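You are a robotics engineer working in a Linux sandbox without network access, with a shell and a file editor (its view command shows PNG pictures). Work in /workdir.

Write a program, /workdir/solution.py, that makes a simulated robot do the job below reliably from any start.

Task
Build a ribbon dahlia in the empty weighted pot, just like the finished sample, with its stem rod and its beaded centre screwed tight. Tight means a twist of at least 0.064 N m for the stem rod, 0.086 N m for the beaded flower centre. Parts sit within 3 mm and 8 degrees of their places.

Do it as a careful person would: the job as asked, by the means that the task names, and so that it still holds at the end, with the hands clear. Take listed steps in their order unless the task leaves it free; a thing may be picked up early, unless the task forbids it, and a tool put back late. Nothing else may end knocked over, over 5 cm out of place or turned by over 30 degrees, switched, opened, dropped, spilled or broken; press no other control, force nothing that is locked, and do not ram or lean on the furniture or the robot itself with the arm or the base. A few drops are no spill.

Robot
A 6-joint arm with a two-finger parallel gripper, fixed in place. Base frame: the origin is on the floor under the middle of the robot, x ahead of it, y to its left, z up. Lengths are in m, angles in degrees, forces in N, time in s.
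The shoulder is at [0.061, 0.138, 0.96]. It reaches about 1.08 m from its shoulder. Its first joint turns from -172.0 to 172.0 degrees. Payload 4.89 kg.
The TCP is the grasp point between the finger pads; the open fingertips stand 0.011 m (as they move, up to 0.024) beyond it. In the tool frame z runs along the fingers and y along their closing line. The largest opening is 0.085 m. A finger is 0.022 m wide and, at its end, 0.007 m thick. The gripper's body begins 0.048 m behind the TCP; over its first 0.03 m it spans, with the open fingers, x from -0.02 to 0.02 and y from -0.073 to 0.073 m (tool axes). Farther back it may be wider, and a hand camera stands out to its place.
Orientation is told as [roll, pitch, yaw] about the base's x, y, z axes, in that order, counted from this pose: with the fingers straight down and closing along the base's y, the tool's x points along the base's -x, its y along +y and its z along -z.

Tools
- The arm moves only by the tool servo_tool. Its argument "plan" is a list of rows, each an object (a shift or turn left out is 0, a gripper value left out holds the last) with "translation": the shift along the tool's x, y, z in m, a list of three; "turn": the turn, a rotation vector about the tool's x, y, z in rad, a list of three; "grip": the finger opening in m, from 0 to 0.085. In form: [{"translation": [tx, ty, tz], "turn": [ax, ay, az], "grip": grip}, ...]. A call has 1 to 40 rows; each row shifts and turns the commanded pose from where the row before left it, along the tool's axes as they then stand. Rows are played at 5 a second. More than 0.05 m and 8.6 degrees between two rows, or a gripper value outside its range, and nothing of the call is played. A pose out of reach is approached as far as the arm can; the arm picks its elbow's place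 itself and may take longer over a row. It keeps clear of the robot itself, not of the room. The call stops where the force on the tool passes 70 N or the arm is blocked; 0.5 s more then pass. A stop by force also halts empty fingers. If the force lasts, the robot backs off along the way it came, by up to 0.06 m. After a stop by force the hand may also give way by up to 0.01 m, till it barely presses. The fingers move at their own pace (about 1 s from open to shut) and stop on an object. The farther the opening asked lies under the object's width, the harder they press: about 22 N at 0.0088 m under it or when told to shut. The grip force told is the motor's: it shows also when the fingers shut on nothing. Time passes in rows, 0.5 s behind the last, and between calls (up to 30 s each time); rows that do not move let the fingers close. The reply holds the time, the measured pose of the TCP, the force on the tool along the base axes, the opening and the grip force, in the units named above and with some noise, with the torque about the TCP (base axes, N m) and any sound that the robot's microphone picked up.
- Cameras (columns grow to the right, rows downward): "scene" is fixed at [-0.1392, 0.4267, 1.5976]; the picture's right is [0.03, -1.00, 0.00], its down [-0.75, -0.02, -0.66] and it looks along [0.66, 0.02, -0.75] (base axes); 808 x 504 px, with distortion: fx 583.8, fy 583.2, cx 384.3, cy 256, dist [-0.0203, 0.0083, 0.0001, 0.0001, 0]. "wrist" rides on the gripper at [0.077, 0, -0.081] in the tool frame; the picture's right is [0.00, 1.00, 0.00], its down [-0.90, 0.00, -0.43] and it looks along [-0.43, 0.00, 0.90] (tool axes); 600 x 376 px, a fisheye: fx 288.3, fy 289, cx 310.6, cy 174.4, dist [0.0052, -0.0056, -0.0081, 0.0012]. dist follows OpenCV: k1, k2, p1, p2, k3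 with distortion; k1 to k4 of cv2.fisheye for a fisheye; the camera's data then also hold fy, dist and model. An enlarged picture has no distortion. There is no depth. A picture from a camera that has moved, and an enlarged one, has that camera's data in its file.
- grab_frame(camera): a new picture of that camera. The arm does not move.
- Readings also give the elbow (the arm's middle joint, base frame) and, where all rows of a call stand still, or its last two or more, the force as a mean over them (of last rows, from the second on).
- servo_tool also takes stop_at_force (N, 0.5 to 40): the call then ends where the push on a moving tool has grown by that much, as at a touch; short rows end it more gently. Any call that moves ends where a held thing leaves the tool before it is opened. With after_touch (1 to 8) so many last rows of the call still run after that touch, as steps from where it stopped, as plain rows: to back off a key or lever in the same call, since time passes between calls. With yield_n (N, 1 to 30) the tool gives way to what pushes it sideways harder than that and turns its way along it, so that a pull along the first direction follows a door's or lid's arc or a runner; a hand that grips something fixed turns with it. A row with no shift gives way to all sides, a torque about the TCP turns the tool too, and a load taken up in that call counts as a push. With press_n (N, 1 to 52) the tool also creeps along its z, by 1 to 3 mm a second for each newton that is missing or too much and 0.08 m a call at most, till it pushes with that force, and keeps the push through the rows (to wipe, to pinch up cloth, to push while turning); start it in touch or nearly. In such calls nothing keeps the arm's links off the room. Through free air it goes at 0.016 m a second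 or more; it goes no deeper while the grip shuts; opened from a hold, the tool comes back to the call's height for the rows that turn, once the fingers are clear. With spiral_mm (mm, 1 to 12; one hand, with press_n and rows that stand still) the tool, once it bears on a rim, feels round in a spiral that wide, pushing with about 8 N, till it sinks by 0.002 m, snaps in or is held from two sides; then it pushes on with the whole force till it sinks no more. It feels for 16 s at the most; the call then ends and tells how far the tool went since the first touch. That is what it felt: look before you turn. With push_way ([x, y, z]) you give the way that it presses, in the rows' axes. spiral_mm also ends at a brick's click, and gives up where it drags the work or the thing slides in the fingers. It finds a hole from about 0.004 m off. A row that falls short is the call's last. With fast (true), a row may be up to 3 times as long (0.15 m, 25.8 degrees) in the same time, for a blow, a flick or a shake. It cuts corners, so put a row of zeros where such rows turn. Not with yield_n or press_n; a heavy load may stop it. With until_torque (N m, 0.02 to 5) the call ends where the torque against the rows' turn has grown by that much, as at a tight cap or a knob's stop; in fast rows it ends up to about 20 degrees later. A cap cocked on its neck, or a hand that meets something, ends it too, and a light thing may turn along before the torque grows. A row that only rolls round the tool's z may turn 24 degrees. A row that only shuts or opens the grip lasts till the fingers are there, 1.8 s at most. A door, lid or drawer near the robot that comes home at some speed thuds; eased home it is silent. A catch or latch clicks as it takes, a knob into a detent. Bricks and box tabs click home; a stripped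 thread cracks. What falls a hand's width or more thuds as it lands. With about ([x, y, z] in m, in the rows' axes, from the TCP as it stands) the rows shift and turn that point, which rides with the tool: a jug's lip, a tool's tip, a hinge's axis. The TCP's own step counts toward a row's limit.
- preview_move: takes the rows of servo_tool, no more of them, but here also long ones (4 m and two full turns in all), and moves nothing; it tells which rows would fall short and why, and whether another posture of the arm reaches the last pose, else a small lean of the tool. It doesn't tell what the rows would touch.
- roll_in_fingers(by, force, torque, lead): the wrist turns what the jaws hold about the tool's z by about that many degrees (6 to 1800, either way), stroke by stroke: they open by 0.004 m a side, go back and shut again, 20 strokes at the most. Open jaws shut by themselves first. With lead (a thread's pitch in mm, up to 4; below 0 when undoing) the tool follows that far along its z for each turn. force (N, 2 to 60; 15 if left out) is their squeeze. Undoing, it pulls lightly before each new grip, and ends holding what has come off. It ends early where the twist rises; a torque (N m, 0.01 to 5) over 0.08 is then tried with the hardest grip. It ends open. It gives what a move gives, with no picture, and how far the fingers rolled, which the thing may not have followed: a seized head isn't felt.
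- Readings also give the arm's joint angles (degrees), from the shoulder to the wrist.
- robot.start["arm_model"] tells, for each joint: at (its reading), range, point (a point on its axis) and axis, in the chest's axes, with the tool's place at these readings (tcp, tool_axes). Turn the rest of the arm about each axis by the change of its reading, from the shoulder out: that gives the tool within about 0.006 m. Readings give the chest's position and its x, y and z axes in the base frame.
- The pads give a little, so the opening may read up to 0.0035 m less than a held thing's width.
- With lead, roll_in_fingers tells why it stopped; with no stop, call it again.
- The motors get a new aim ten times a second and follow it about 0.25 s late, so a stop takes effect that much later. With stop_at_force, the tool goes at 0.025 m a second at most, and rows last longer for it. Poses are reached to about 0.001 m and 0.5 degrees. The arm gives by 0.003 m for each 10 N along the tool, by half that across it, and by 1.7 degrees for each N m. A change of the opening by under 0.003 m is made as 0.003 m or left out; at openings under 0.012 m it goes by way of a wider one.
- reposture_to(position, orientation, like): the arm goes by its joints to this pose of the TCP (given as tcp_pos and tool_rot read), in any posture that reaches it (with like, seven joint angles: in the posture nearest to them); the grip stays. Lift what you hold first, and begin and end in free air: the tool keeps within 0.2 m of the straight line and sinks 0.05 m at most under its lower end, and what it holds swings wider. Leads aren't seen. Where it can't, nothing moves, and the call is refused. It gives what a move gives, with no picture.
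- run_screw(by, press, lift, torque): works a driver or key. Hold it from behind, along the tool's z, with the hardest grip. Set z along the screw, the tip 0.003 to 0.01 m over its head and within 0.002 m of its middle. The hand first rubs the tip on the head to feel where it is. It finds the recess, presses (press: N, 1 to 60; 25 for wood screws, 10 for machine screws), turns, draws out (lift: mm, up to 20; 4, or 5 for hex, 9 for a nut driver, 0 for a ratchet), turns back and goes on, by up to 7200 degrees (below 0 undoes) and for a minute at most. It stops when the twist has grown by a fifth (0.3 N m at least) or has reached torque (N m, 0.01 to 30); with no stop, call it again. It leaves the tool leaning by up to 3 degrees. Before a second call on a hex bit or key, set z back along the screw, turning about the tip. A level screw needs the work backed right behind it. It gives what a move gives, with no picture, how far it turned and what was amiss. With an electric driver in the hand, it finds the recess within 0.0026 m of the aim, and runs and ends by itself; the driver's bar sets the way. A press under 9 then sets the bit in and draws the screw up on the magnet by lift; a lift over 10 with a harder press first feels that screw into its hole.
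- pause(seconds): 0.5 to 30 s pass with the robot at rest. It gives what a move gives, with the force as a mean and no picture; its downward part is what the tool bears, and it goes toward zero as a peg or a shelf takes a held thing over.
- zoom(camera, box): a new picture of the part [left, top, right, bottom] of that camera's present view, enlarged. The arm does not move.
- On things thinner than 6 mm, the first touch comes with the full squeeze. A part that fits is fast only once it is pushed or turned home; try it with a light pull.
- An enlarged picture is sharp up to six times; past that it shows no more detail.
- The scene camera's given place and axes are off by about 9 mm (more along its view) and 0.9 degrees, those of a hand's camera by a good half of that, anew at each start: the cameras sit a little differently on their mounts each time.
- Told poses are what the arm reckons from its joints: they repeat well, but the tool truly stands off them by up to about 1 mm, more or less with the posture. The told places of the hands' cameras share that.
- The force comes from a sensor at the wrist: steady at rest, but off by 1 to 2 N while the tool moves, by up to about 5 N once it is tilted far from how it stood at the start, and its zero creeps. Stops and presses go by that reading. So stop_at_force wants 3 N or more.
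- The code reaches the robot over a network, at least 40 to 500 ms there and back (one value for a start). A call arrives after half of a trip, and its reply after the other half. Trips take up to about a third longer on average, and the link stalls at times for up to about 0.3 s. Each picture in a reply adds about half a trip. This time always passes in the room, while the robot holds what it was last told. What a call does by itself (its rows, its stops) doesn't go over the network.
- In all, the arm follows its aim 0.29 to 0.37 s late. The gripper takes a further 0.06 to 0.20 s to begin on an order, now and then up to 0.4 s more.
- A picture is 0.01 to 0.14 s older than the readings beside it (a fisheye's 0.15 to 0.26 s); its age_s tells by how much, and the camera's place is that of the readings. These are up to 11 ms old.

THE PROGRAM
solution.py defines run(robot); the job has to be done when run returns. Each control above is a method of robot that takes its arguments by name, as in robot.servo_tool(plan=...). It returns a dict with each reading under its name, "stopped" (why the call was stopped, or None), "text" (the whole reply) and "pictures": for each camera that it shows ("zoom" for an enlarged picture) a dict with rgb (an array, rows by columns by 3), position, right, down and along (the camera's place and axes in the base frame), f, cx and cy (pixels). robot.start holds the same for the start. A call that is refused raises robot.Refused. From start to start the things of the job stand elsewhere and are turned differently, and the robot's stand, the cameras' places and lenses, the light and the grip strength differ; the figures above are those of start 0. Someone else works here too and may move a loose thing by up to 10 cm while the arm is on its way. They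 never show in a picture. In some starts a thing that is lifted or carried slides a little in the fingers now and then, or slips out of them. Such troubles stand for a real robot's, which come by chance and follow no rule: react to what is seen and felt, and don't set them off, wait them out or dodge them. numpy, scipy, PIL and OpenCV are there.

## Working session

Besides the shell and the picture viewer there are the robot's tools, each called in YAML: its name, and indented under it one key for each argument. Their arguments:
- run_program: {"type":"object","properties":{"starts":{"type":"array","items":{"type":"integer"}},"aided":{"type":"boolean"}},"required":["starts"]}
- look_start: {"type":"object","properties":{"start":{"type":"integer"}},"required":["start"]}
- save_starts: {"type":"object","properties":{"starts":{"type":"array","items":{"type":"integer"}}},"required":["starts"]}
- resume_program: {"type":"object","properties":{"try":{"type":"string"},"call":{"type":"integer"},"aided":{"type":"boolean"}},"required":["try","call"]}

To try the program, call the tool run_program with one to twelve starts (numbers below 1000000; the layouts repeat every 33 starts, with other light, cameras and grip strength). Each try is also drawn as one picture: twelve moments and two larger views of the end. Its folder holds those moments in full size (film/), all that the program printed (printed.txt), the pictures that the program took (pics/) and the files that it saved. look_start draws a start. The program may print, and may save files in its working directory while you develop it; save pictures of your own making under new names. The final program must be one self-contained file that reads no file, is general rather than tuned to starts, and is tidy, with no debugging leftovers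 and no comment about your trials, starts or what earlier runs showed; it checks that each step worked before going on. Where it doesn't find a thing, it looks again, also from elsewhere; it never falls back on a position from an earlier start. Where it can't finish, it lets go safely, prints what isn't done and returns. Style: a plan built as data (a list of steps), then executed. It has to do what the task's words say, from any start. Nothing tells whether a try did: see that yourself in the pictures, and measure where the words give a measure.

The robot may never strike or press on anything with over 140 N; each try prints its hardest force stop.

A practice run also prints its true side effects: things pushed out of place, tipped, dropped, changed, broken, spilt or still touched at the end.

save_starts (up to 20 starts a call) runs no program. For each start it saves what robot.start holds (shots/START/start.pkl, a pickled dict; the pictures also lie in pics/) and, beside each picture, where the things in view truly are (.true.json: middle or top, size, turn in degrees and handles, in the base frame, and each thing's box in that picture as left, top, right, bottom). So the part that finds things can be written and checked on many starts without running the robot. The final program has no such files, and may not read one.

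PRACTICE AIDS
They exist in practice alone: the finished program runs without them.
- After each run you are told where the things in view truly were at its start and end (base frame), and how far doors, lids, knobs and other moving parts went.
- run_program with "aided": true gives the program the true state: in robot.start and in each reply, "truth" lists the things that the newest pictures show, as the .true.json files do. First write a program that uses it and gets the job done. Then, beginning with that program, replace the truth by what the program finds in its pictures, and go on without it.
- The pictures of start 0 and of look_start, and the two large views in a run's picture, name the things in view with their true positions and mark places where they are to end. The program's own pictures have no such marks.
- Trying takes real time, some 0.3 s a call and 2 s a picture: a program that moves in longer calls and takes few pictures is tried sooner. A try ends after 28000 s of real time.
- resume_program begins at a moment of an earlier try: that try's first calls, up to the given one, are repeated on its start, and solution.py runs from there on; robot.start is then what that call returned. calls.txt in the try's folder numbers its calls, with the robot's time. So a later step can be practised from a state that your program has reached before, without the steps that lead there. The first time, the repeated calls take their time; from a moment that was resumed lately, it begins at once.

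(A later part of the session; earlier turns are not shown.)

run_program:
  starts: [449,450,452,453,455,460,461,445,431,446]

```text
start 449: the program ran to its end; ended at 1141 s after 745 calls; force stops 0; side effects: none; picture: runs/032_start449/film.png
truly, at the start (base frame, m): weighted pot middle [0.593, 0.592, 0.786], turned -37.0 degrees; stem sleeve middle [0.597, 0.394, 0.789], turned -48.0 degrees; leaf collar middle [0.683, 0.283, 0.785], turned -48.0 degrees; stem sleeve middle [0.63, 0.357, 0.789], turned -48.0 degrees; leaf collar middle [0.759, 0.271, 0.785], turned -48.0 degrees; calyx middle [0.376, 0.614, 0.785], turned -108.0 degrees; largest petal ring middle [0.299, 0.797, 0.785], turned -39.0 degrees; large petal ring middle [0.459, 0.707, 0.787], turned -131.0 degrees; medium petal ring middle [0.685, 0.438, 0.789], turned -48.0 degrees; small petal ring middle [0.772, 0.357, 0.79], turned -48.0 degrees; smallest petal ring middle [0.224, 0.692, 0.78], turned 88.0 degrees; stem rod middle [0.85, 0.286, 0.862], turned -48.0 degrees; beaded flower centre middle [0.758, 0.202, 0.792], turned -48.0 degrees
truly, at the end (base frame, m): weighted pot middle [0.587, 0.59, 0.786], turned -64.0 degrees; leaf collar middle [0.587, 0.59, 0.891], turned 16.0 degrees; stem sleeve middle [0.587, 0.59, 0.837], turned -61.0 degrees; leaf collar middle [0.587, 0.59, 0.855], turned -77.0 degrees; largest petal ring middle [0.587, 0.59, 0.92], turned -96.0 degrees; large petal ring middle [0.587, 0.59, 0.935], turned -176.0 degrees; medium petal ring middle [0.588, 0.589, 0.95], turned -67.0 degrees; small petal ring middle [0.587, 0.59, 0.965], turned -68.0 degrees; smallest petal ring middle [0.588, 0.589, 0.977], turned -57.0 degrees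; stem rod middle [0.587, 0.59, 0.896], turned 93.0 degrees; beaded flower centre middle [0.587, 0.59, 0.993], turned 65.0 degrees; stem parts board middle [0.722, 0.338, 0.769], turned -48.0 degrees
The dahlia is built.

start 450: the program ran to its end; ended at 1368 s after 873 calls; force stops 0; side effects: none; picture: runs/032_start450/film.png
truly, at the start (base frame, m): weighted pot middle [0.63, 0.623, 0.786], turned -33.0 degrees; stem sleeve middle [0.681, 0.503, 0.789], turned -52.0 degrees; leaf collar middle [0.759, 0.386, 0.785], turned -52.0 degrees; stem sleeve middle [0.712, 0.464, 0.789], turned -52.0 degrees; leaf collar middle [0.834, 0.369, 0.785], turned -52.0 degrees; calyx middle [0.422, 0.648, 0.785], turned -176.0 degrees; largest petal ring middle [0.355, 0.864, 0.785], turned -142.0 degrees; large petal ring middle [0.511, 0.728, 0.787], turned -48.0 degrees; medium petal ring middle [0.772, 0.541, 0.789], turned -52.0 degrees; small petal ring middle [0.853, 0.454, 0.79], turned -52.0 degrees; smallest petal ring middle [0.391, 0.731, 0.789], turned -48.0 degrees; stem rod middle [0.926, 0.378, 0.862], turned -52.0 degrees; beaded flower centre middle [0.828, 0.3, 0.792], turned -52.0 degrees
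truly, at the end (base frame, m): weighted pot middle [0.57, 0.591, 0.786], turned -45.0 degrees; stem sleeve middle [0.57, 0.591, 0.837], turned -48.0 degrees; leaf collar middle [0.57, 0.591, 0.855], turned -60.0 degrees; leaf collar middle [0.57, 0.591, 0.891], turned 30.0 degrees; largest petal ring middle [0.57, 0.59, 0.92], turned -174.0 degrees; large petal ring middle [0.57, 0.591, 0.935], turned -86.0 degrees; medium petal ring middle [0.571, 0.589, 0.95], turned -52.0 degrees; small petal ring middle [0.57, 0.59, 0.965], turned -40.0 degrees; smallest petal ring middle [0.57, 0.589, 0.977], turned -78.0 degrees; stem rod middle [0.57, 0.591, 0.896], turned 96.0 degrees; beaded flower centre middle [0.57, 0.591, 0.993], turned 65.0 degrees
find the empty pot: the views of the pot's insert do not agree
The dahlia is built.

start 452: the program ran to its end; ended at 1356 s after 788 calls; force stops 0; side effects: none; picture: runs/032_start452/film.png
truly, at the start (base frame, m): weighted pot middle [0.601, 0.614, 0.786], turned -42.0 degrees; stem sleeve middle [0.616, 0.426, 0.789], turned -44.0 degrees; leaf collar middle [0.708, 0.32, 0.785], turned -44.0 degrees; stem sleeve middle [0.652, 0.391, 0.789], turned -44.0 degrees; leaf collar middle [0.785, 0.312, 0.785], turned -44.0 degrees; calyx middle [0.422, 0.65, 0.785], turned 155.0 degrees; largest petal ring middle [0.314, 0.847, 0.785], turned -48.0 degrees; large petal ring middle [0.505, 0.722, 0.787], turned -59.0 degrees; medium petal ring middle [0.701, 0.475, 0.789], turned -44.0 degrees; small petal ring middle [0.793, 0.399, 0.79], turned -44.0 degrees; smallest petal ring middle [0.287, 0.691, 0.78], turned 16.0 degrees; stem rod middle [0.875, 0.333, 0.862], turned -44.0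 degrees; beaded flower centre middle [0.787, 0.243, 0.792], turned -44.0 degrees; stem parts board middle [0.744, 0.377, 0.769], turned -44.0 degrees
truly, at the end (base frame, m): weighted pot middle [0.601, 0.611, 0.786], turned -45.0 degrees; stem sleeve middle [0.602, 0.611, 0.837], turned -55.0 degrees; leaf collar middle [0.601, 0.61, 0.891], turned 42.0 degrees; leaf collar middle [0.601, 0.61, 0.855], turned -45.0 degrees; largest petal ring middle [0.602, 0.61, 0.92], turned -77.0 degrees; large petal ring middle [0.601, 0.61, 0.935], turned -74.0 degrees; medium petal ring middle [0.603, 0.61, 0.95], turned -33.0 degrees; small petal ring middle [0.601, 0.61, 0.965], turned -34.0 degrees; smallest petal ring middle [0.602, 0.609, 0.977], turned -60.0 degrees; stem rod middle [0.601, 0.611, 0.896], turned 117.0 degrees; beaded flower centre middle [0.601, 0.611, 0.993], turned 39.0 degrees; stem parts board middle [0.744, 0.377, 0.769], turned -44.0 degrees; petal board middle [0.394, 0.738, 0.769], turned -42.0 degrees
set the beaded centre on the rod: the arm did not get there (stopped in row 5: the held thing left the tool; the commanded pose is now the measured one)
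The dahlia is built.

start 453: the program ran to its end; ended at 1325 s after 819 calls; force stops 0; side effects: none; picture: runs/032_start453/film.png
truly, at the start (base frame, m): weighted pot middle [0.609, 0.512, 0.786], turned -44.0 degrees; stem sleeve middle [0.655, 0.387, 0.789], turned -45.0 degrees; leaf collar middle [0.747, 0.281, 0.785], turned -45.0 degrees; stem sleeve middle [0.691, 0.352, 0.789], turned -45.0 degrees; leaf collar middle [0.823, 0.272, 0.785], turned -45.0 degrees; calyx middle [0.394, 0.537, 0.785], turned -39.0 degrees; largest petal ring middle [0.345, 0.751, 0.785], turned 43.0 degrees; large petal ring middle [0.537, 0.652, 0.787], turned 136.0 degrees; medium petal ring middle [0.741, 0.436, 0.789], turned -45.0 degrees; small petal ring middle [0.832, 0.359, 0.79], turned -45.0 degrees; smallest petal ring middle [0.297, 0.614, 0.779], turned 46.0 degrees; stem rod middle [0.914, 0.293, 0.862], turned -45.0 degrees; beaded flower centre middle [0.826, 0.204, 0.792], turned -45.0 degrees
truly, at the end (base frame, m): weighted pot middle [0.606, 0.505, 0.786], turned -63.0 degrees; leaf collar middle [0.606, 0.504, 0.855], turned -56.0 degrees; leaf collar middle [0.606, 0.504, 0.891], turned 41.0 degrees; largest petal ring middle [0.606, 0.504, 0.92], turned -9.0 degrees; large petal ring middle [0.606, 0.504, 0.935], turned 108.0 degrees; medium petal ring middle [0.607, 0.503, 0.95], turned -43.0 degrees; small petal ring middle [0.606, 0.505, 0.965], turned -53.0 degrees; smallest petal ring middle [0.607, 0.504, 0.977], turned -16.0 degrees; stem rod middle [0.606, 0.505, 0.896], turned 98.0 degrees; beaded flower centre middle [0.606, 0.505, 0.993], turned 82.0 degrees; petal board middle [0.419, 0.644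, 0.769], turned -46.0 degrees
The dahlia is built.

start 455: the program ran to its end; ended at 1453 s after 723 calls; force stops 0; side effects: none; picture: runs/032_start455/film.png
truly, at the start (base frame, m): weighted pot middle [0.637, 0.581, 0.786], turned -44.0 degrees; stem sleeve middle [0.627, 0.364, 0.789], turned -39.0 degrees; leaf collar middle [0.728, 0.266, 0.785], turned -39.0 degrees; stem sleeve middle [0.665, 0.332, 0.789], turned -39.0 degrees; leaf collar middle [0.805, 0.265, 0.785], turned -39.0 degrees; calyx middle [0.352, 0.833, 0.785], turned -9.0 degrees; largest petal ring middle [0.286, 0.744, 0.785], turned -133.0 degrees; large petal ring middle [0.485, 0.634, 0.787], turned -42.0 degrees; medium petal ring middle [0.708, 0.42, 0.789], turned -39.0 degrees; small petal ring middle [0.806, 0.353, 0.79], turned -39.0 degrees; smallest petal ring middle [0.366, 0.622, 0.789], turned -42.0 degrees; stem rod middle [0.893, 0.294, 0.862], turned -39.0 degrees; beaded flower centre middle [0.813, 0.197, 0.792], turned -39.0 degrees; stem parts board middle [0.758, 0.327, 0.769], turned -39.0 degrees
truly, at the end (base frame, m): weighted pot middle [0.63, 0.576, 0.786], turned -63.0 degrees; stem sleeve middle [0.63, 0.576, 0.837], turned -48.0 degrees; leaf collar middle [0.63, 0.576, 0.855], turned -71.0 degrees; leaf collar middle [0.63, 0.576, 0.891], turned 18.0 degrees; largest petal ring middle [0.63, 0.576, 0.92], turned -177.0 degrees; large petal ring middle [0.63, 0.576, 0.935], turned -70.0 degrees; medium petal ring middle [0.631, 0.575, 0.95], turned -54.0 degrees; small petal ring middle [0.63, 0.576, 0.965], turned -40.0 degrees; smallest petal ring middle [0.631, 0.575, 0.977], turned -78.0 degrees; stem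 rod middle [0.63, 0.576, 0.896], turned 106.0 degrees; beaded flower centre middle [0.63, 0.576, 0.993], turned 77.0 degrees; petal board middle [0.399, 0.67, 0.769], turned -42.0 degrees; stem parts board middle [0.758, 0.327, 0.769], turned -39.0 degrees
The dahlia is built.

start 460: the program ran to its end; ended at 1210 s after 732 calls; force stops 0; side effects: none; picture: runs/032_start460/film.png
truly, at the start (base frame, m): weighted pot middle [0.542, 0.566, 0.786], turned -42.0 degrees; stem sleeve middle [0.588, 0.395, 0.789], turned -39.0 degrees; leaf collar middle [0.69, 0.299, 0.785], turned -39.0 degrees; stem sleeve middle [0.627, 0.364, 0.789], turned -39.0 degrees; leaf collar middle [0.767, 0.299, 0.785], turned -39.0 degrees; calyx middle [0.33, 0.586, 0.769], turned 45.0 degrees; largest petal ring middle [0.217, 0.808, 0.785], turned -43.0 degrees; large petal ring middle [0.432, 0.712, 0.787], turned 126.0 degrees; medium petal ring middle [0.668, 0.453, 0.789], turned -39.0 degrees; small petal ring middle [0.767, 0.387, 0.79], turned -39.0 degrees; smallest petal ring middle [0.308, 0.689, 0.789], turned -45.0 degrees; stem rod middle [0.855, 0.329, 0.862], turned -39.0 degrees; beaded flower centre middle [0.777, 0.231, 0.792], turned -39.0 degrees; petal board middle [0.344, 0.735, 0.769], turned -45.0 degrees
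truly, at the end (base frame, m): weighted pot middle [0.539, 0.57, 0.786], turned -50.0 degrees; leaf collar middle [0.539, 0.57, 0.891], turned 48.0 degrees; leaf collar middle [0.539, 0.57, 0.855], turned -43.0 degrees; largest petal ring middle [0.539, 0.569, 0.92], turned -77.0 degrees; large petal ring middle [0.539, 0.57, 0.935], turned 102.0 degrees; medium petal ring middle [0.54, 0.569, 0.95], turned -33.0 degrees; small petal ring middle [0.539, 0.569, 0.965], turned -27.0 degrees; smallest petal ring middle [0.54, 0.568, 0.977], turned -64.0 degrees; stem rod middle [0.539, 0.57, 0.896], turned 120.0 degrees; beaded flower centre middle [0.539, 0.57, 0.993], turned 103.0 degrees
The dahlia is built.

start 461: the program ran to its end; ended at 1479 s after 743 calls; force stops 0; side effects: none; picture: runs/032_start461/film.png
truly, at the start (base frame, m): weighted pot middle [0.5, 0.637, 0.786], turned -49.0 degrees; stem sleeve middle [0.465, 0.456, 0.789], turned -46.0 degrees; leaf collar middle [0.554, 0.347, 0.785], turned -46.0 degrees; stem sleeve middle [0.5, 0.42, 0.789], turned -46.0 degrees; leaf collar middle [0.631, 0.337, 0.785], turned -46.0 degrees; calyx middle [0.302, 0.638, 0.785], turned 94.0 degrees; largest petal ring middle [0.167, 0.881, 0.785], turned -135.0 degrees; large petal ring middle [0.325, 0.758, 0.787], turned -41.0 degrees; medium petal ring middle [0.552, 0.503, 0.789], turned -46.0 degrees; small petal ring middle [0.641, 0.424, 0.79], turned -46.0 degrees; smallest petal ring middle [0.212, 0.71, 0.789], turned -140.0 degrees; stem rod middle [0.721, 0.355, 0.862], turned -46.0 degrees; beaded flower centre middle [0.631, 0.269, 0.792], turned -46.0 degrees
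truly, at the end (base frame, m): weighted pot middle [0.497, 0.64, 0.786], turned -55.0 degrees; leaf collar middle [0.497, 0.64, 0.891], turned 31.0 degrees; stem sleeve middle [0.497, 0.64, 0.873], turned -23.0 degrees; leaf collar middle [0.497, 0.64, 0.855], turned -79.0 degrees; largest petal ring middle [0.497, 0.64, 0.92], turned 157.0 degrees; large petal ring middle [0.497, 0.64, 0.935], turned -151.0 degrees; medium petal ring middle [0.497, 0.638, 0.95], turned -79.0 degrees; small petal ring middle [0.497, 0.64, 0.965], turned -64.0 degrees; smallest petal ring middle [0.496, 0.64, 0.977], turned 167.0 degrees; stem rod middle [0.497, 0.64, 0.896], turned 115.0 degrees; beaded flower centre middle [0.497, 0.64, 0.993], turned 63.0 degrees; stem parts board middle [0.592, 0.404, 0.769], turned -46.0 degrees
slide the large petal ring on the rod: the fingers closed to 0 mm, which is not the large petal ring
The dahlia is built.

start 445: the program ran to its end; ended at 1427 s after 748 calls; force stops 0; side effects: none; picture: runs/032_start445/film.png
truly, at the start (base frame, m): weighted pot middle [0.588, 0.57, 0.786], turned -42.0 degrees; stem sleeve middle [0.603, 0.415, 0.789], turned -46.0 degrees; leaf collar middle [0.693, 0.307, 0.785], turned -46.0 degrees; stem sleeve middle [0.638, 0.379, 0.789], turned -46.0 degrees; leaf collar middle [0.769, 0.297, 0.785], turned -46.0 degrees; calyx middle [0.402, 0.633, 0.785], turned -138.0 degrees; largest petal ring middle [0.276, 0.837, 0.785], turned -85.0 degrees; large petal ring middle [0.464, 0.728, 0.787], turned -122.0 degrees; medium petal ring middle [0.69, 0.462, 0.789], turned -46.0 degrees; small petal ring middle [0.779, 0.384, 0.79], turned -46.0 degrees; smallest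 petal ring middle [0.298, 0.624, 0.779], turned -33.0 degrees; stem rod middle [0.86, 0.316, 0.862], turned -46.0 degrees; beaded flower centre middle [0.77, 0.229, 0.792], turned -46.0 degrees; petal board middle [0.346, 0.728, 0.769], turned -44.0 degrees
truly, at the end (base frame, m): weighted pot middle [0.588, 0.572, 0.786], turned -43.0 degrees; stem sleeve middle [0.588, 0.572, 0.837], turned -32.0 degrees; leaf collar middle [0.588, 0.572, 0.855], turned -11.0 degrees; leaf collar middle [0.588, 0.572, 0.891], turned 86.0 degrees; largest petal ring middle [0.588, 0.572, 0.92], turned -117.0 degrees; large petal ring middle [0.588, 0.572, 0.935], turned -141.0 degrees; medium petal ring middle [0.589, 0.571, 0.95], turned -37.0 degrees; small petal ring middle [0.588, 0.572, 0.965], turned -38.0 degrees; smallest petal ring middle [0.588, 0.571, 0.977], turned -98.0 degrees; stem rod middle [0.588, 0.572, 0.896], turned 117.0 degrees; beaded flower centre middle [0.588, 0.572, 0.993], turned 98.0 degrees; stem parts board middle [0.73, 0.364, 0.769], turned -46.0 degrees
The dahlia is built.

start 431: the program ran to its end; ended at 1358 s after 790 calls; force stops 0; side effects: none; picture: runs/032_start431/film.png
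truly, at the start (base frame, m): weighted pot middle [0.592, 0.507, 0.786], turned -44.0 degrees; stem sleeve middle [0.594, 0.359, 0.789], turned -46.0 degrees; leaf collar middle [0.683, 0.25, 0.785], turned -46.0 degrees; stem sleeve middle [0.628, 0.322, 0.789], turned -46.0 degrees; leaf collar middle [0.759, 0.24, 0.785], turned -46.0 degrees; calyx middle [0.407, 0.481, 0.785], turned 133.0 degrees; largest petal ring middle [0.274, 0.765, 0.785], turned 25.0 degrees; large petal ring middle [0.499, 0.605, 0.787], turned -48.0 degrees; medium petal ring middle [0.681, 0.405, 0.789], turned -46.0 degrees; small petal ring middle [0.77, 0.327, 0.79], turned -46.0 degrees; smallest petal ring middle [0.429, 0.688, 0.789], turned 144.0 degrees; stem rod middle [0.85, 0.258, 0.862], turned -46.0 degrees; beaded flower centre middle [0.76, 0.171, 0.792], turned -46.0 degrees; petal board middle [0.361, 0.643, 0.769], turned -49.0 degrees
truly, at the end (base frame, m): weighted pot middle [0.587, 0.508, 0.786], turned -49.0 degrees; stem sleeve middle [0.587, 0.508, 0.837], turned -33.0 degrees; leaf collar middle [0.587, 0.508, 0.891], turned 34.0 degrees; leaf collar middle [0.587, 0.508, 0.855], turned 124.0 degrees; largest petal ring middle [0.588, 0.508, 0.92], turned -16.0 degrees; large petal ring middle [0.587, 0.508, 0.935], turned -36.0 degrees; medium petal ring middle [0.589, 0.507, 0.95], turned -36.0 degrees; small petal ring middle [0.587, 0.508, 0.965], turned -43.0 degrees; smallest petal ring middle [0.587, 0.509, 0.977], turned 112.0 degrees; stem rod middle [0.587, 0.508, 0.896], turned 114.0 degrees; beaded flower centre middle [0.587, 0.508, 0.993], turned 4.0 degrees; stem parts board middle [0.72, 0.306, 0.769], turned -46.0 degrees; petal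 board middle [0.361, 0.643, 0.769], turned -49.0 degrees
slide the leaf collar on the rod: the fingers closed to 0 mm, which is not the leaf collar
The dahlia is built.

start 446: the program ran to its end; ended at 1303 s after 816 calls; force stops 0; side effects: none; picture: runs/032_start446/film.png
truly, at the start (base frame, m): weighted pot middle [0.649, 0.578, 0.786], turned -56.0 degrees; stem sleeve middle [0.666, 0.425, 0.789], turned -44.0 degrees; leaf collar middle [0.759, 0.32, 0.785], turned -44.0 degrees; stem sleeve middle [0.702, 0.391, 0.789], turned -44.0 degrees; leaf collar middle [0.835, 0.312, 0.785], turned -44.0 degrees; calyx middle [0.34, 0.647, 0.769], turned 18.0 degrees; largest petal ring middle [0.334, 0.897, 0.781], turned 132.0 degrees; large petal ring middle [0.434, 0.781, 0.787], turned 131.0 degrees; medium petal ring middle [0.752, 0.475, 0.789], turned -44.0 degrees; small petal ring middle [0.844, 0.399, 0.79], turned -44.0 degrees; smallest petal ring middle [0.281, 0.727, 0.777], turned 174.0 degrees; stem rod middle [0.926, 0.333, 0.862], turned -44.0 degrees; beaded flower centre middle [0.838, 0.244, 0.792], turned -44.0 degrees
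truly, at the end (base frame, m): weighted pot middle [0.659, 0.576, 0.786], turned -69.0 degrees; leaf collar middle [0.659, 0.576, 0.855], turned -31.0 degrees; leaf collar middle [0.659, 0.576, 0.891], turned 53.0 degrees; largest petal ring middle [0.659, 0.576, 0.92], turned 53.0 degrees; large petal ring middle [0.659, 0.576, 0.935], turned 97.0 degrees; medium petal ring middle [0.659, 0.574, 0.95], turned -73.0 degrees; small petal ring middle [0.659, 0.576, 0.965], turned -42.0 degrees; smallest petal ring middle [0.659, 0.577, 0.977], turned 97.0 degrees; stem rod middle [0.659, 0.576, 0.896], turned 86.0 degrees; beaded flower centre middle [0.659, 0.576, 0.993], turned 90.0 degrees; stem parts board middle [0.794, 0.377, 0.769], turned -44.0 degrees
The dahlia is built.
```

```bash
cd /workdir; cp solution.py dev/solution_032.py; for f in runs/031*/log.txt runs/030*/log.txt; do echo -n "$(echo $f | cut -c15-17): "; grep '^==' $f | grep -E 'stand|screw|tighten|look|set the' | grep -o 'pot:[-0-9]*' | tr '\n' ' ' | sed 's/pot://g'; echo; done; grep twists runs/030_start238/log.txt | tail -2 | cut -c1-900;  grep twists runs/031_start433/log.txt | cut -c1-700
```

```text
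429: -46 -47 -49 -49 -53 -54 -55 
432: -58 -60 -61 -61 -62 -63 -64 
433: -56 -57 -57 -57 -58 -58 -68 
435: -58 -58 -60 -60 -60 -60 -60 -61 
439: -34 -35 -35 -35 -36 -37 -37 
440: -58 -59 -60 -60 -59 -60 -60 
441: -54 -53 -54 -62 -63 -63 -63 
442: -46 -47 -48 -51 -52 -53 -56 
443: -46 -45 -47 -47 -47 -52 -52 
454: -41 -41 -42 -43 -43 -45 -48 
203: -50 -51 -54 -54 -54 -56 -56 
207: -47 -51 -52 -52 -51 -53 -55 
232: -41 -41 -44 -44 -47 -49 -50 
238: -46 -46 -47 -47 -47 -48 -62 
250: -40 -41 -43 -43 -43 -44 -44 
258: -67 -68 -69 -69 -69 -70 -70 
260: -49 -50 -51 -51 -52 -54 -59 
   twists to 2060 110:14/6(-47) 140:20/4(-47) 140:-3/3(-47) 140:-25/3(-47) 140:-24/2(-47) 140:4/2(-47) 140:29/3(-48) 140:-6/3(-48) 140:-5/3(-48) 140:17/3(-48) 140:-29/2(-48) 140:18/5(-48) 140:10/3(-48) 140:-11/3(-48) 130:7/3(-48)
   twists to 2211 8:13/11 8:21/10 8:-26/10 8:0/10 8:8/10 8:-20/11 8:-42/10 8:8/9 8:-42/10 8:-34/10 8:-49/10 8:-13/8 8:-17/8 8:-27/7 8:66/7 3:60/8 3:54/8 3:59/8 3:152/8 3:63/9 3:93/8 2:163/8 8:200/10 3:219/10
   twists to 2100 210:20/7(-57) 280:21/5(-57) 280:5/4(-57) 280:15/5(-57) 280:16/4(-57) 280:-3/3(-57) 280:25/4(-57) 210:15/5(-57)
   twists to 2171 8:0/10 8:61/11 3:-1/11 8:58/11 3:44/10 8:-2/10 8:51/9 3:4/8 8:92/10 3:37/10 8:243/9 3:340/9
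   twists to 2060 140:46/7(-58) 280:15/5(-58) 280:-0/4(-58) 280:25/3(-58) 280:-6/3(-58) 280:29/3(-58) 280:14/2(-58) 240:14/4(-58)
   twists to 2197 8:2/10 8:13/11 8:2/10 8:3/10 8:4/10 8:14/10 8:13/11 8:13/11 8:23/10 8:3/10 8:13/11 8:43/10 8:64/10 3:65/11 3:77/9 3:58/11 3:96/11 3:99/10 3:116/10 3:64/11 3:152/11 3:148/11 3:166/11 3:157/11
```

View /workdir/runs/032_start449/film.png

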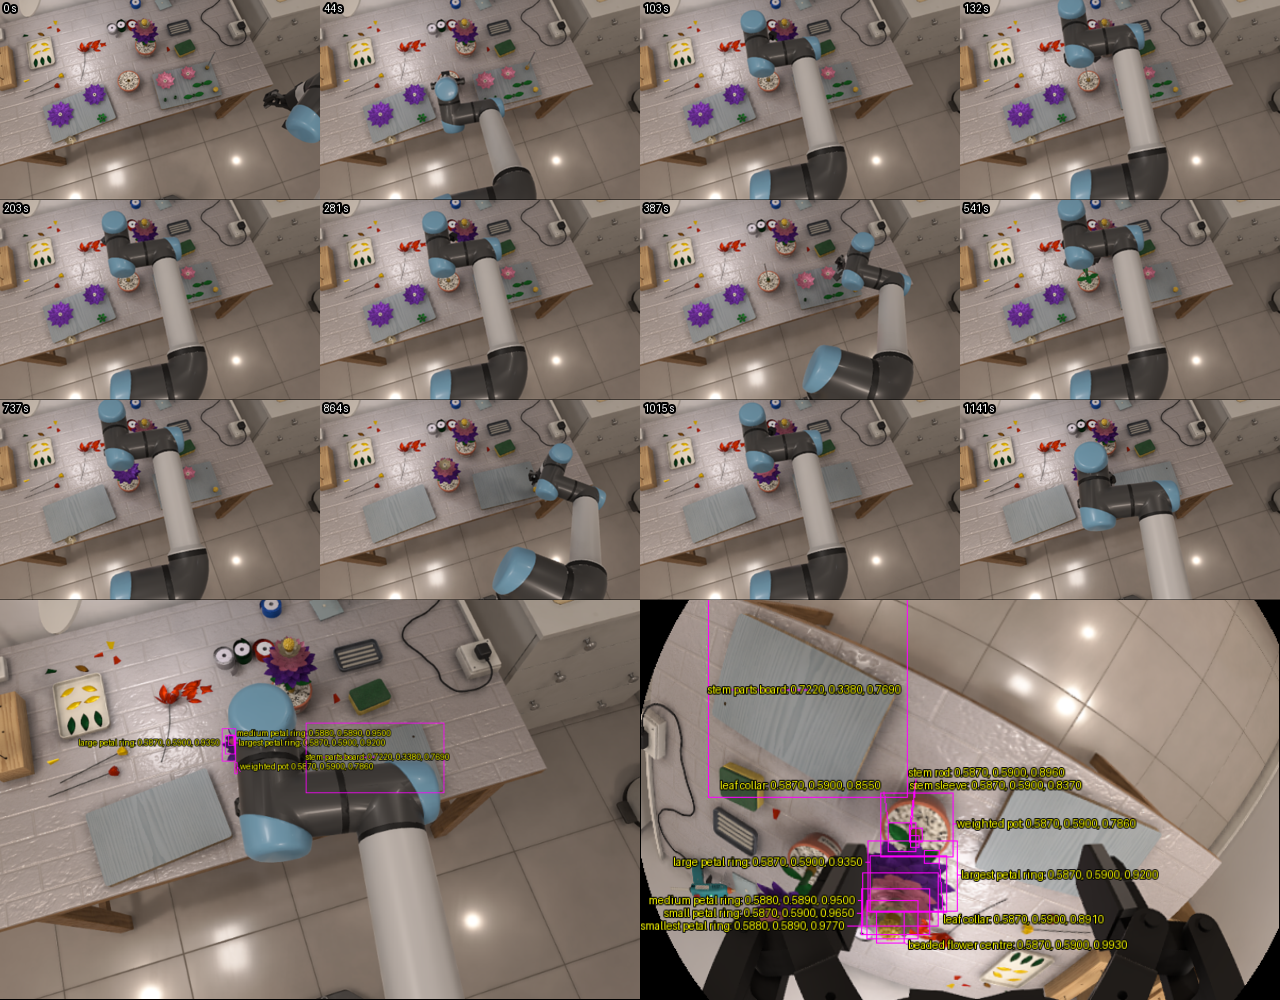

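```bash
cd /workdir && cmp solution.py dev/solution_032.py && echo same && wc -l src/*.py && cat src/j_job.py
```

```text
same
  147 src/a_geometry.py
  141 src/b_arm.py
   74 src/c_camera.py
  208 src/d_outline.py
   86 src/e_colour.py
  124 src/f_travel.py
  114 src/g_parts.py
  210 src/h_bench.py
  132 src/i_hand.py
  440 src/j_job.py
   42 src/k_plan.py
 1718 total

# --------------------------------------------------------------------------- the job

HOVER = 0.015       # a part's lower end waits this far over what it goes on
MAX_SLIDE = 0.072   # how far a part may slide down the rod by itself
SNUG = 0.05         # N m; a twist above this means that a thread has reached its seat
BODY_STEPS = ((PALM, 0.0255), (0.08, 0.06))  # how far behind the TCP the hand widens, and the rod's room there
HOPS = [np.zeros(3)] + [radius * toward(bearing) for radius, bearings in
                        ((0.0024, range(0, 360, 60)), (0.0042, range(30, 360, 60))) for bearing in bearings]


def leaves_of(colours, collar):
    """The way that a collar's leaves point."""
    return colours.long_way(COLLAR.colour, Placed(collar.below(0.006), collar.axis), COLLAR.radius)


class Builder:
    """The steps of the job. Each checks its result and raises Trouble where that is wrong."""

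    def __init__(self, robot):
        self.arm = Arm(robot)
        self.camera = HandCamera(robot, self.arm)
        self.space = Space(self.arm, BENCH_GUESS + LOW_THINGS)
        self.bench = Bench(robot, self.arm, self.camera, self.space)
        self.hand = Hand(self.arm, self.camera, self.space, self.bench)
        self.attempt = 0
        self.stack = []          # the kinds that are on the pot, from the rod upward
        self.released = False    # whether a part was let go on the rod and is still to be checked
        self.leaves = None       # the bearing that the next collar's leaves are to have
        self.held_leaves = None  # the way that a held collar's leaves point, in the tool's axes
        self.wound = 0.0         # how far the newest screwed part has been turned

    # ----- where things are on the pot

    @property
    def tip(self):
        return self.bench.pot + ROD_STANDS * UP

    @property
    def seat(self):
        """The top of the highest part on the rod."""
        return self.tip + (sum(kind.height for kind in self.stack[1:]) - FOOT_DEPTH) * UP

    def screwed(self, kind):
        """Where the rod or the centre stands, as far as it has been screwed down."""
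        rest = max(0.0, THREAD - PITCH * self.wound / 360)
        return Placed(self.tip + (rest + (0.0 if kind is not CENTRE else CENTRE.height - 0.009)) * UP, UP)

    def note_flower(self, middle=None):
        """Takes the pot to stand under a point, and keeps the arm clear of what is on it."""
        if middle is not None:
            self.bench.pot = level(middle) + self.bench.pot[2] * UP
        cylinders, bottom = [(POT_RADIUS, 0.0, self.bench.pot[2])], self.tip[2] - FOOT_DEPTH
        for kind in self.stack:
            if kind is ROD:
                cylinders.append((ROD_RADIUS, 0.0, self.tip[2] + THREAD))
            else:
                cylinders.append((kind.radius, bottom, bottom + max(kind.height + THREAD, 0.024)))
                bottom += kind.height
        self.space.put("flower", self.bench.pot, *cylinders)

    def see_on_pot(self, kind, top):
        """Looks from two sides at a part on the pot; returns how far over its place it sits."""
        target = self.tip + max(0.0, top[2] - self.tip[2]) * UP
        points, guess = [top, top - kind.height * UP], Placed(top, UP)
        for sides in ((-35, 35), (-75, 75)):
            views = self.bench.two_views(target, 0.05, points, 0.018, sides)
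            placed, support = locate(views, kind.on_pot, [guess], 0.01, near_to(guess, 0.01, 0.3))
            if support > GOOD_SUPPORT - (0.2 if kind in (ROD, CENTRE) else 0.0):
                self.note_flower(placed.top)
                return placed.top[2] - top[2]
        raise PotMoved(f"the {kind.name} is not to be seen in its place")

    # ----- bringing a part to the pot

    def mouth(self, kind):
        """Where a part's lower end meets what it goes on."""
        return self.bench.pot if kind is ROD else self.tip

    def way_down(self, kind, held):
        """How far under its mouth a part's lower end is lowered in the fingers."""
        if kind in (ROD, CENTRE):
            return 0.007
        depth = self.tip[2] - self.seat[2] - 0.009
        for behind, half_width in BODY_STEPS:
            room = (held.top[2] + behind) / -held.axis[2]
            if held.below(-room)[0] > -half_width:
                depth = min(depth, kind.height + room - 0.007)
        return max(kind.height, depth)

    def yaws(self, kind, held, leaves=None, spare=0.0):
        """The yaws at which the hand can lower a part into its place, the best first."""
        mouth, outward = self.mouth(kind), heading(self.bench.pot)
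        if leaves is not None:
            wanted = self.leaves - bearing_of(uprighting(held.axis, 0.0) @ leaves)
            yaws = sorted((outward + wrap(wanted + half - outward) for half in (0, 180)),
                          key=lambda yaw: abs(yaw - outward))
        elif kind in (ROD, CENTRE):
            yaws = outward + np.arange(140, -141, -10)
        else:
            yaws = outward + np.array(sorted(range(-150, 151, 15), key=abs))
        for yaw in yaws:
            ends = [self.hand.pose_for(mouth + rise * UP, yaw, kind, held)
                    for rise in (HOVER + 0.004, -self.way_down(kind, held))]
            if all(self.space.fits(pose, kind.opening, ("flower",), 0.012, spare) for pose in ends):
                yield yaw

    def fetch(self, kind):
        """Finds a part and takes it up, unless the fingers hold it already."""
        if self.hand.kind is kind:
            return
        sighting = self.bench.find(kind, self.attempt)
        leaves = None
        if kind is COLLAR:
            leaves = leaves_of(sighting.colours, sighting.placed)
            if COLLAR not in self.stack:
                self.leaves = bearing_of(leaves)

        def usable(held, pose):
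            if kind in (ROD, CENTRE):
                return len(list(islice(self.yaws(kind, held, spare=0.006), 9))) == 9
            slide = self.tip[2] - self.seat[2] - self.way_down(kind, held)
            return ((slide < MAX_SLIDE or self.attempt > 1)
                    and any(True for _ in self.yaws(kind, held, None if leaves is None else leaves @ pose.R, 0.006)))

        self.hand.take(kind, sighting, usable, self.attempt)
        self.held_leaves = None if leaves is None else leaves @ self.hand.gripped.R
        self.hand.lift()

    def sight_mouth(self, yaw):
        """Holds the part beside the pot, and measures where the pot stands now."""
        kind, hand = self.hand.kind, self.hand
        mouth = self.mouth(kind)
        if kind is ROD:
            shape, points = INSERT, [mouth]
        else:
            base = FOOT_RADIUS if self.stack[-1] is ROD else self.stack[-1].shape.rims[0][0]
            shape, points = stem(mouth[2] - self.seat[2], base), [mouth, self.seat]

        def belief(placed):
            return np.concatenate([(placed.top - mouth) / [0.005, 0.005, 0.00002],
                                   (placed.axis - UP) / np.radians(0.05)])

        near_side = np.sign(toward(yaw + 90) @ (self.arm.pose.p - mouth)) or 1.0
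        for first in (near_side, -near_side):
            poses = []
            for side, lean in product((first, -first), (0, 5, 10, 15, 20)):
                bottom = mouth + side * (1.3 * kind.radius + 0.035) * toward(yaw + 90) + 0.025 * UP
                R = turn(toward(heading(mouth) + 90), -lean) @ uprighting(hand.held.axis, yaw)
                poses.append(placing(hand.held.below(kind.height), bottom, R))
            self.space.travel(self.space.best(poses, self.arm.width, room=0.01))
            placed, support = locate([self.camera.close_up(points, 0.018)], shape, [Placed(mouth, UP)], 0.01, belief)
            if support > GOOD_SUPPORT - 0.18:
                return self.note_flower(placed.top)
        raise PotMoved("the pot is not where it was")

    def line_up(self):
        """Holds the part's lower end just over its mouth, going by how it sits in the fingers."""
        hand, arm, kind = self.hand, self.arm, self.hand.kind
        yaw = next(self.yaws(kind, hand.held, self.held_leaves), None)
        if yaw is None:
            hand.put_back()
            raise Trouble(f"the arm cannot hold the {kind.name} over the pot in this grip")
        self.sight_mouth(yaw)
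        over = self.mouth(kind) + HOVER * UP
        self.space.travel(hand.pose_for(over, yaw))
        for _ in range(3):
            moved = hand.check_hold()
            arm.settle(hand.pose_for(over, yaw), hand.held.below(kind.height))
            if moved < 0.003:
                break

    def depth(self):
        """How far under its mouth the held part's lower end is."""
        kind = self.hand.kind
        return self.mouth(kind)[2] - self.arm.pose.to_world(self.hand.held.below(kind.height))[2]

    def at_depth(self, depth):
        return self.arm.aim.shifted((self.arm.pose.p[2] - self.arm.aim.p[2] + self.depth() - depth) * UP)

    def press(self, free, force, most):
        """Presses the gripped part down with about this force; returns how far the hand went for it."""
        arm, sunk = self.arm, 0.0
        while sunk < most:
            missing = force - arm.load_since(free, self.bench.pot)[0]
            if missing < 1.0:
                break
            step = float(np.clip(0.0003 * missing, 0.001, 0.003))
            arm.move(arm.aim.shifted(-step * UP))
            sunk += step
        return sunk

    def side_push(self, free):
        return level(self.arm.pose.R @ (self.arm.wrench - free)[0])

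    def ease(self, free):
        """Gives way to the rod, a millimetre at a time, until it no longer pushes the held part aside."""
        arm, before = self.arm, np.zeros(3)
        for _ in range(5):
            arm.feel()
            aside = self.side_push(free)
            if norm(aside) < 0.7 or aside @ before < 0:
                break
            arm.move(arm.aim.shifted(0.001 * unit(aside)))
            before = aside

    def feel_for_rod(self, free):
        """Presses the held part on the rod's tip, a little aside each time; tells whether it went on."""
        arm, hand = self.arm, self.hand
        over, hops = self.at_depth(-0.003), list(HOPS)
        for _ in range(7):
            hop = hops.pop(0)
            if hop.any():
                arm.move(self.at_depth(-0.003))
                arm.settle(over.shifted(hop), hand.held.below(hand.kind.height))
            if arm.follow(line(arm.aim, self.at_depth(0.009), step=0.005), touch=4.0):
                for _ in range(2):
                    self.press(free, 8.0, 0.009 - self.depth())
                    arm.feel()
            if self.depth() > 0.006:
                return True
            aside = self.side_push(free)
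            hint = 0.001 * aside / max(norm(aside), 1.0)
            hops.sort(key=lambda other: norm(other - hint))
        return False

    def withdraw(self):
        """Rises straight up until the fingers and what they hold are over the flower."""
        arm = self.arm
        lowest = arm.aim.to_world(np.vstack([self.space.load, [0, 0, 0.03]]))[:, 2].min()
        top = self.screwed(CENTRE).top[2] if CENTRE in self.stack else self.mouth(self.hand.kind)[2]
        if lowest < top + 0.01:
            arm.move(arm.aim.shifted((top + 0.012 - lowest) * UP), step=0.02)

    # ----- turning

    def turn_held(self, free, angle):
        """Turns the gripped part clockwise about the pot's axis; returns the twist against that."""
        self.arm.follow(arc(self.arm.aim, self.bench.pot, -angle))
        self.wound += angle
        return self.arm.load_since(free, self.bench.pot)[1]

    def swing_to(self, yaw):
        """Turns the open hand round the pot's axis."""
        self.arm.follow(arc(self.arm.aim, self.bench.pot, yaw - lean_and_yaw(self.arm.aim)[1]))

    def holds_fast(self, free):
        """Eases the push on the gripped part, and tries it with a light pull."""
        arm = self.arm
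        for _ in range(8):
            arm.move(arm.aim.shifted(0.001 * UP))
            if arm.load_since(free, self.bench.pot)[0] < -3.0:
                arm.feel()
                if arm.load_since(free, self.bench.pot)[0] < -2.0:
                    arm.move(arm.aim.shifted(-0.001 * UP))
                    return True
        return False

    def sweep(self, kind, leans, widest):
        """The lean, first yaw and angle of the longest turning stroke round a part on the pot."""
        placed, outward, strokes = self.screwed(kind), heading(self.bench.pot), []
        for lean in leans:
            free = [self.space.fits(kind.grasp(placed, outward + turned, lean), kind.opening, but=("flower",),
                                    room=0.015) for turned in range(-widest, widest + 1, 10)]
            for run, in ndimage.find_objects(ndimage.label(free)[0]):
                strokes.append((lean, outward - widest + 10 * (run.stop - 1), 10 * (run.stop - run.start - 1)))
        lean, yaw, angle = max(strokes, key=lambda stroke: stroke[2] - 2 * stroke[0], default=(0, 0, 0))
        if angle < 20:
            raise Trouble(f"the arm cannot turn the {kind.name}")
        return lean, yaw, angle

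    def screw(self, kind, leans, widest, push, stroke, most):
        """Grips a part on the pot for one stroke after another; tells whether a stroke called it done."""
        arm = self.arm
        lean, yaw, angle = self.sweep(kind, leans, widest)
        middle = kind.grasp(self.screwed(kind), yaw - angle / 2, lean)
        self.space.travel(middle.backed(0.055), kind.opening)
        if arm.probe(middle) > 0.003:
            raise Trouble(f"the fingers met something before they were round the {kind.name}")
        done = False
        for _ in range(int(np.ceil(most / angle))):
            self.swing_to(yaw)
            arm.settle(kind.grasp(self.screwed(kind), yaw, lean))
            free = arm.feel()
            arm.grip(0.0)
            if not kind.widths[0] <= arm.width <= kind.widths[1]:
                arm.grip(kind.opening)
                raise Trouble(f"the fingers did not close on the {kind.name}")
            sunk = self.press(free, push, 0.008)
            done = stroke(free, angle)
            arm.follow([arm.aim.shifted(sunk * UP), kind.opening])
            if done:
                break
        self.swing_to(yaw - angle / 2)
        arm.move(arm.aim.backed(0.055), step=0.02)
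        return done

    # ----- the steps

    def find_pot(self):
        bench = self.bench
        bench.pot, bench.leads = None, {}
        bench.survey(self.attempt)
        places = bench.spot_pots()
        if not places:
            raise Trouble("no empty pot is to be seen")
        for place in bench.leads_for(ROD)[:1]:
            self.space.put("rod", place, (0.03, 0.0, bench.height + BOARD + ROD_STANDS))
        bench.measure_mount(places[0])
        bench.spot_pots()
        bench.leads = {}
        for kind in KINDS:
            bench.leads_for(kind)

    def start_thread(self, kind):
        """Sets the rod or the centre on its thread, and turns it until a light pull shows it fast."""
        arm, hand = self.arm, self.hand
        self.fetch(kind)
        for _ in range(3):
            self.line_up()
            first, angle = lean_and_yaw(arm.aim)[1], 10 * (len(list(self.yaws(kind, hand.held))) - 1)
            free, self.wound = arm.feel(), 0.0
            if arm.probe(self.at_depth(self.way_down(kind, hand.held))):
                with suppress(Trouble):
                    self.press(free, 6.0, 0.006)
                    self.turn_held(free, angle)
                if self.holds_fast(free):
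                    hand.let_go()
                    self.stack.append(kind)
                    self.note_flower()
                    self.swing_to(first - angle / 2)
                    arm.move(arm.aim.backed(0.055), step=0.02)
                    return
            self.withdraw()
        raise Trouble(f"the thread of the {kind.name} does not take")

    def screw_down(self, kind, short):
        """Turns the rod or the centre to within some angle of its seat."""
        def stroke(free, angle):
            self.turn_held(free, min(angle, FULL_TURNS - short - self.wound))
            return self.wound > FULL_TURNS - short - 1

        self.see_on_pot(kind, self.screwed(kind).top)
        self.screw(kind, (0, 5, 10, 15, 20), 140, 5.0, stroke, FULL_TURNS - short - self.wound)
        high = self.see_on_pot(kind, self.screwed(kind).top)
        if high > 0.0025:
            self.wound = min(self.wound, FULL_TURNS) - 360 * (high - 0.001) / PITCH
            raise Trouble(f"the {kind.name} still stands {1000 * high:.1f} mm high")

    def tighten(self, kind, torque):
        """Turns the rod or the centre by small steps until it twice resists with a torque."""
        def stroke(free, angle):
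            twists = [0.0, 0.0]
            while angle > 0 and min(twists[-2:]) < torque:
                piece = min(angle, 3.0 if twists[-1] > SNUG else 8.0)
                twists.append(self.turn_held(free, piece))
                angle -= piece
            return min(twists[-2:]) >= torque

        if self.attempt:
            self.see_on_pot(kind, self.screwed(kind).top)
        grip, leans, widest = (ROD_BY_FOOT, (35,), 60) if kind is ROD else (kind, (0, 5, 10, 15, 20), 140)
        if not self.screw(grip, leans, widest, 11.0, stroke, 500):
            raise Trouble(f"the {kind.name} does not come tight")

    def thread_on(self, kind):
        """Lowers a part down the rod as far as the hand can, and lets it go."""
        self.fetch(kind)
        self.line_up()
        free = self.arm.feel()
        if not self.feel_for_rod(free):
            raise Trouble(f"the {kind.name} does not go on the rod")
        wanted = self.way_down(kind, self.hand.held)
        for _ in range(3):
            self.ease(free)
            if self.arm.probe(self.at_depth(wanted), touch=7.0) < 0.003:
                break
        if self.depth() < min(wanted - 0.007, kind.height):
            raise Trouble(f"the {kind.name} sticks on the rod")
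        self.ease(free)
        self.hand.let_go()
        self.released = True
        self.withdraw()

    def slide_on(self, kind):
        """Threads a part on the rod, and looks that it has slid to its seat."""
        if not self.released:
            self.thread_on(kind)
        try:
            high = self.see_on_pot(kind, self.seat + kind.height * UP)
        except PotMoved:
            under = self.stack[-1]
            high = self.see_on_pot(under, self.tip if under is ROD else self.seat) - kind.height
        self.released = high > 0.003
        if high > 0.003:
            raise Trouble(f"the {kind.name} sits {1000 * high:.1f} mm over its place")
        if high < -0.003:
            self.bench.lost(kind, self.bench.pot)
            raise Trouble(f"the {kind.name} is not on the rod")
        self.stack.append(kind)
        self.note_flower()
        if kind is COLLAR:
            colours = ColourMap(self.camera.wide(), self.bench.cast)
            self.leaves = bearing_of(leaves_of(colours, Placed(self.seat, UP))) + 90

    def finish(self):
        high = self.see_on_pot(CENTRE, self.screwed(CENTRE).top)
        self.space.travel(self.space.raised(self.arm.aim, self.tip[2] + 0.12, 0.2))
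        if abs(high) > 0.003:
            raise Trouble(f"the {CENTRE.name} sits {1000 * high:.1f} mm off its place")

    def recover(self, trouble):
        """Gets ready for another attempt."""
        arm, hand, bench = self.arm, self.hand, self.bench
        arm.feel(1)
        if not hand.kind and arm.opening == 0.0:
            arm.follow([min(FULL_OPENING, arm.width + 0.01), *line(arm.aim, arm.aim.backed(0.055), step=0.02)])
        at_pot = bench.pot is not None and norm(level(arm.pose.p - bench.pot)) < 0.04
        if hand.kind and hand.is_empty():
            if at_pot and hand.kind not in (ROD, CENTRE):
                self.released = True
            else:
                bench.lost(hand.kind, arm.pose.to_world(hand.held.top))
            hand.let_go()
        if at_pot:
            self.withdraw()
        if isinstance(trouble, PotMoved):
            arm.move(self.space.raised(arm.aim, self.tip[2] + 0.1))
            bench.survey(self.attempt)
            for place in bench.spot_pots()[:1]:
                if norm(place - bench.pot) > 0.008:
                    self.note_flower(place)

    def give_up(self):
        """Puts back what the fingers hold, and takes the hand clear."""
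        if self.hand.kind:
            with suppress(Trouble):
                self.hand.put_back()
        with suppress(Trouble):
            self.space.travel(self.space.raised(self.arm.aim, self.bench.height + 0.35, 0.1))
```

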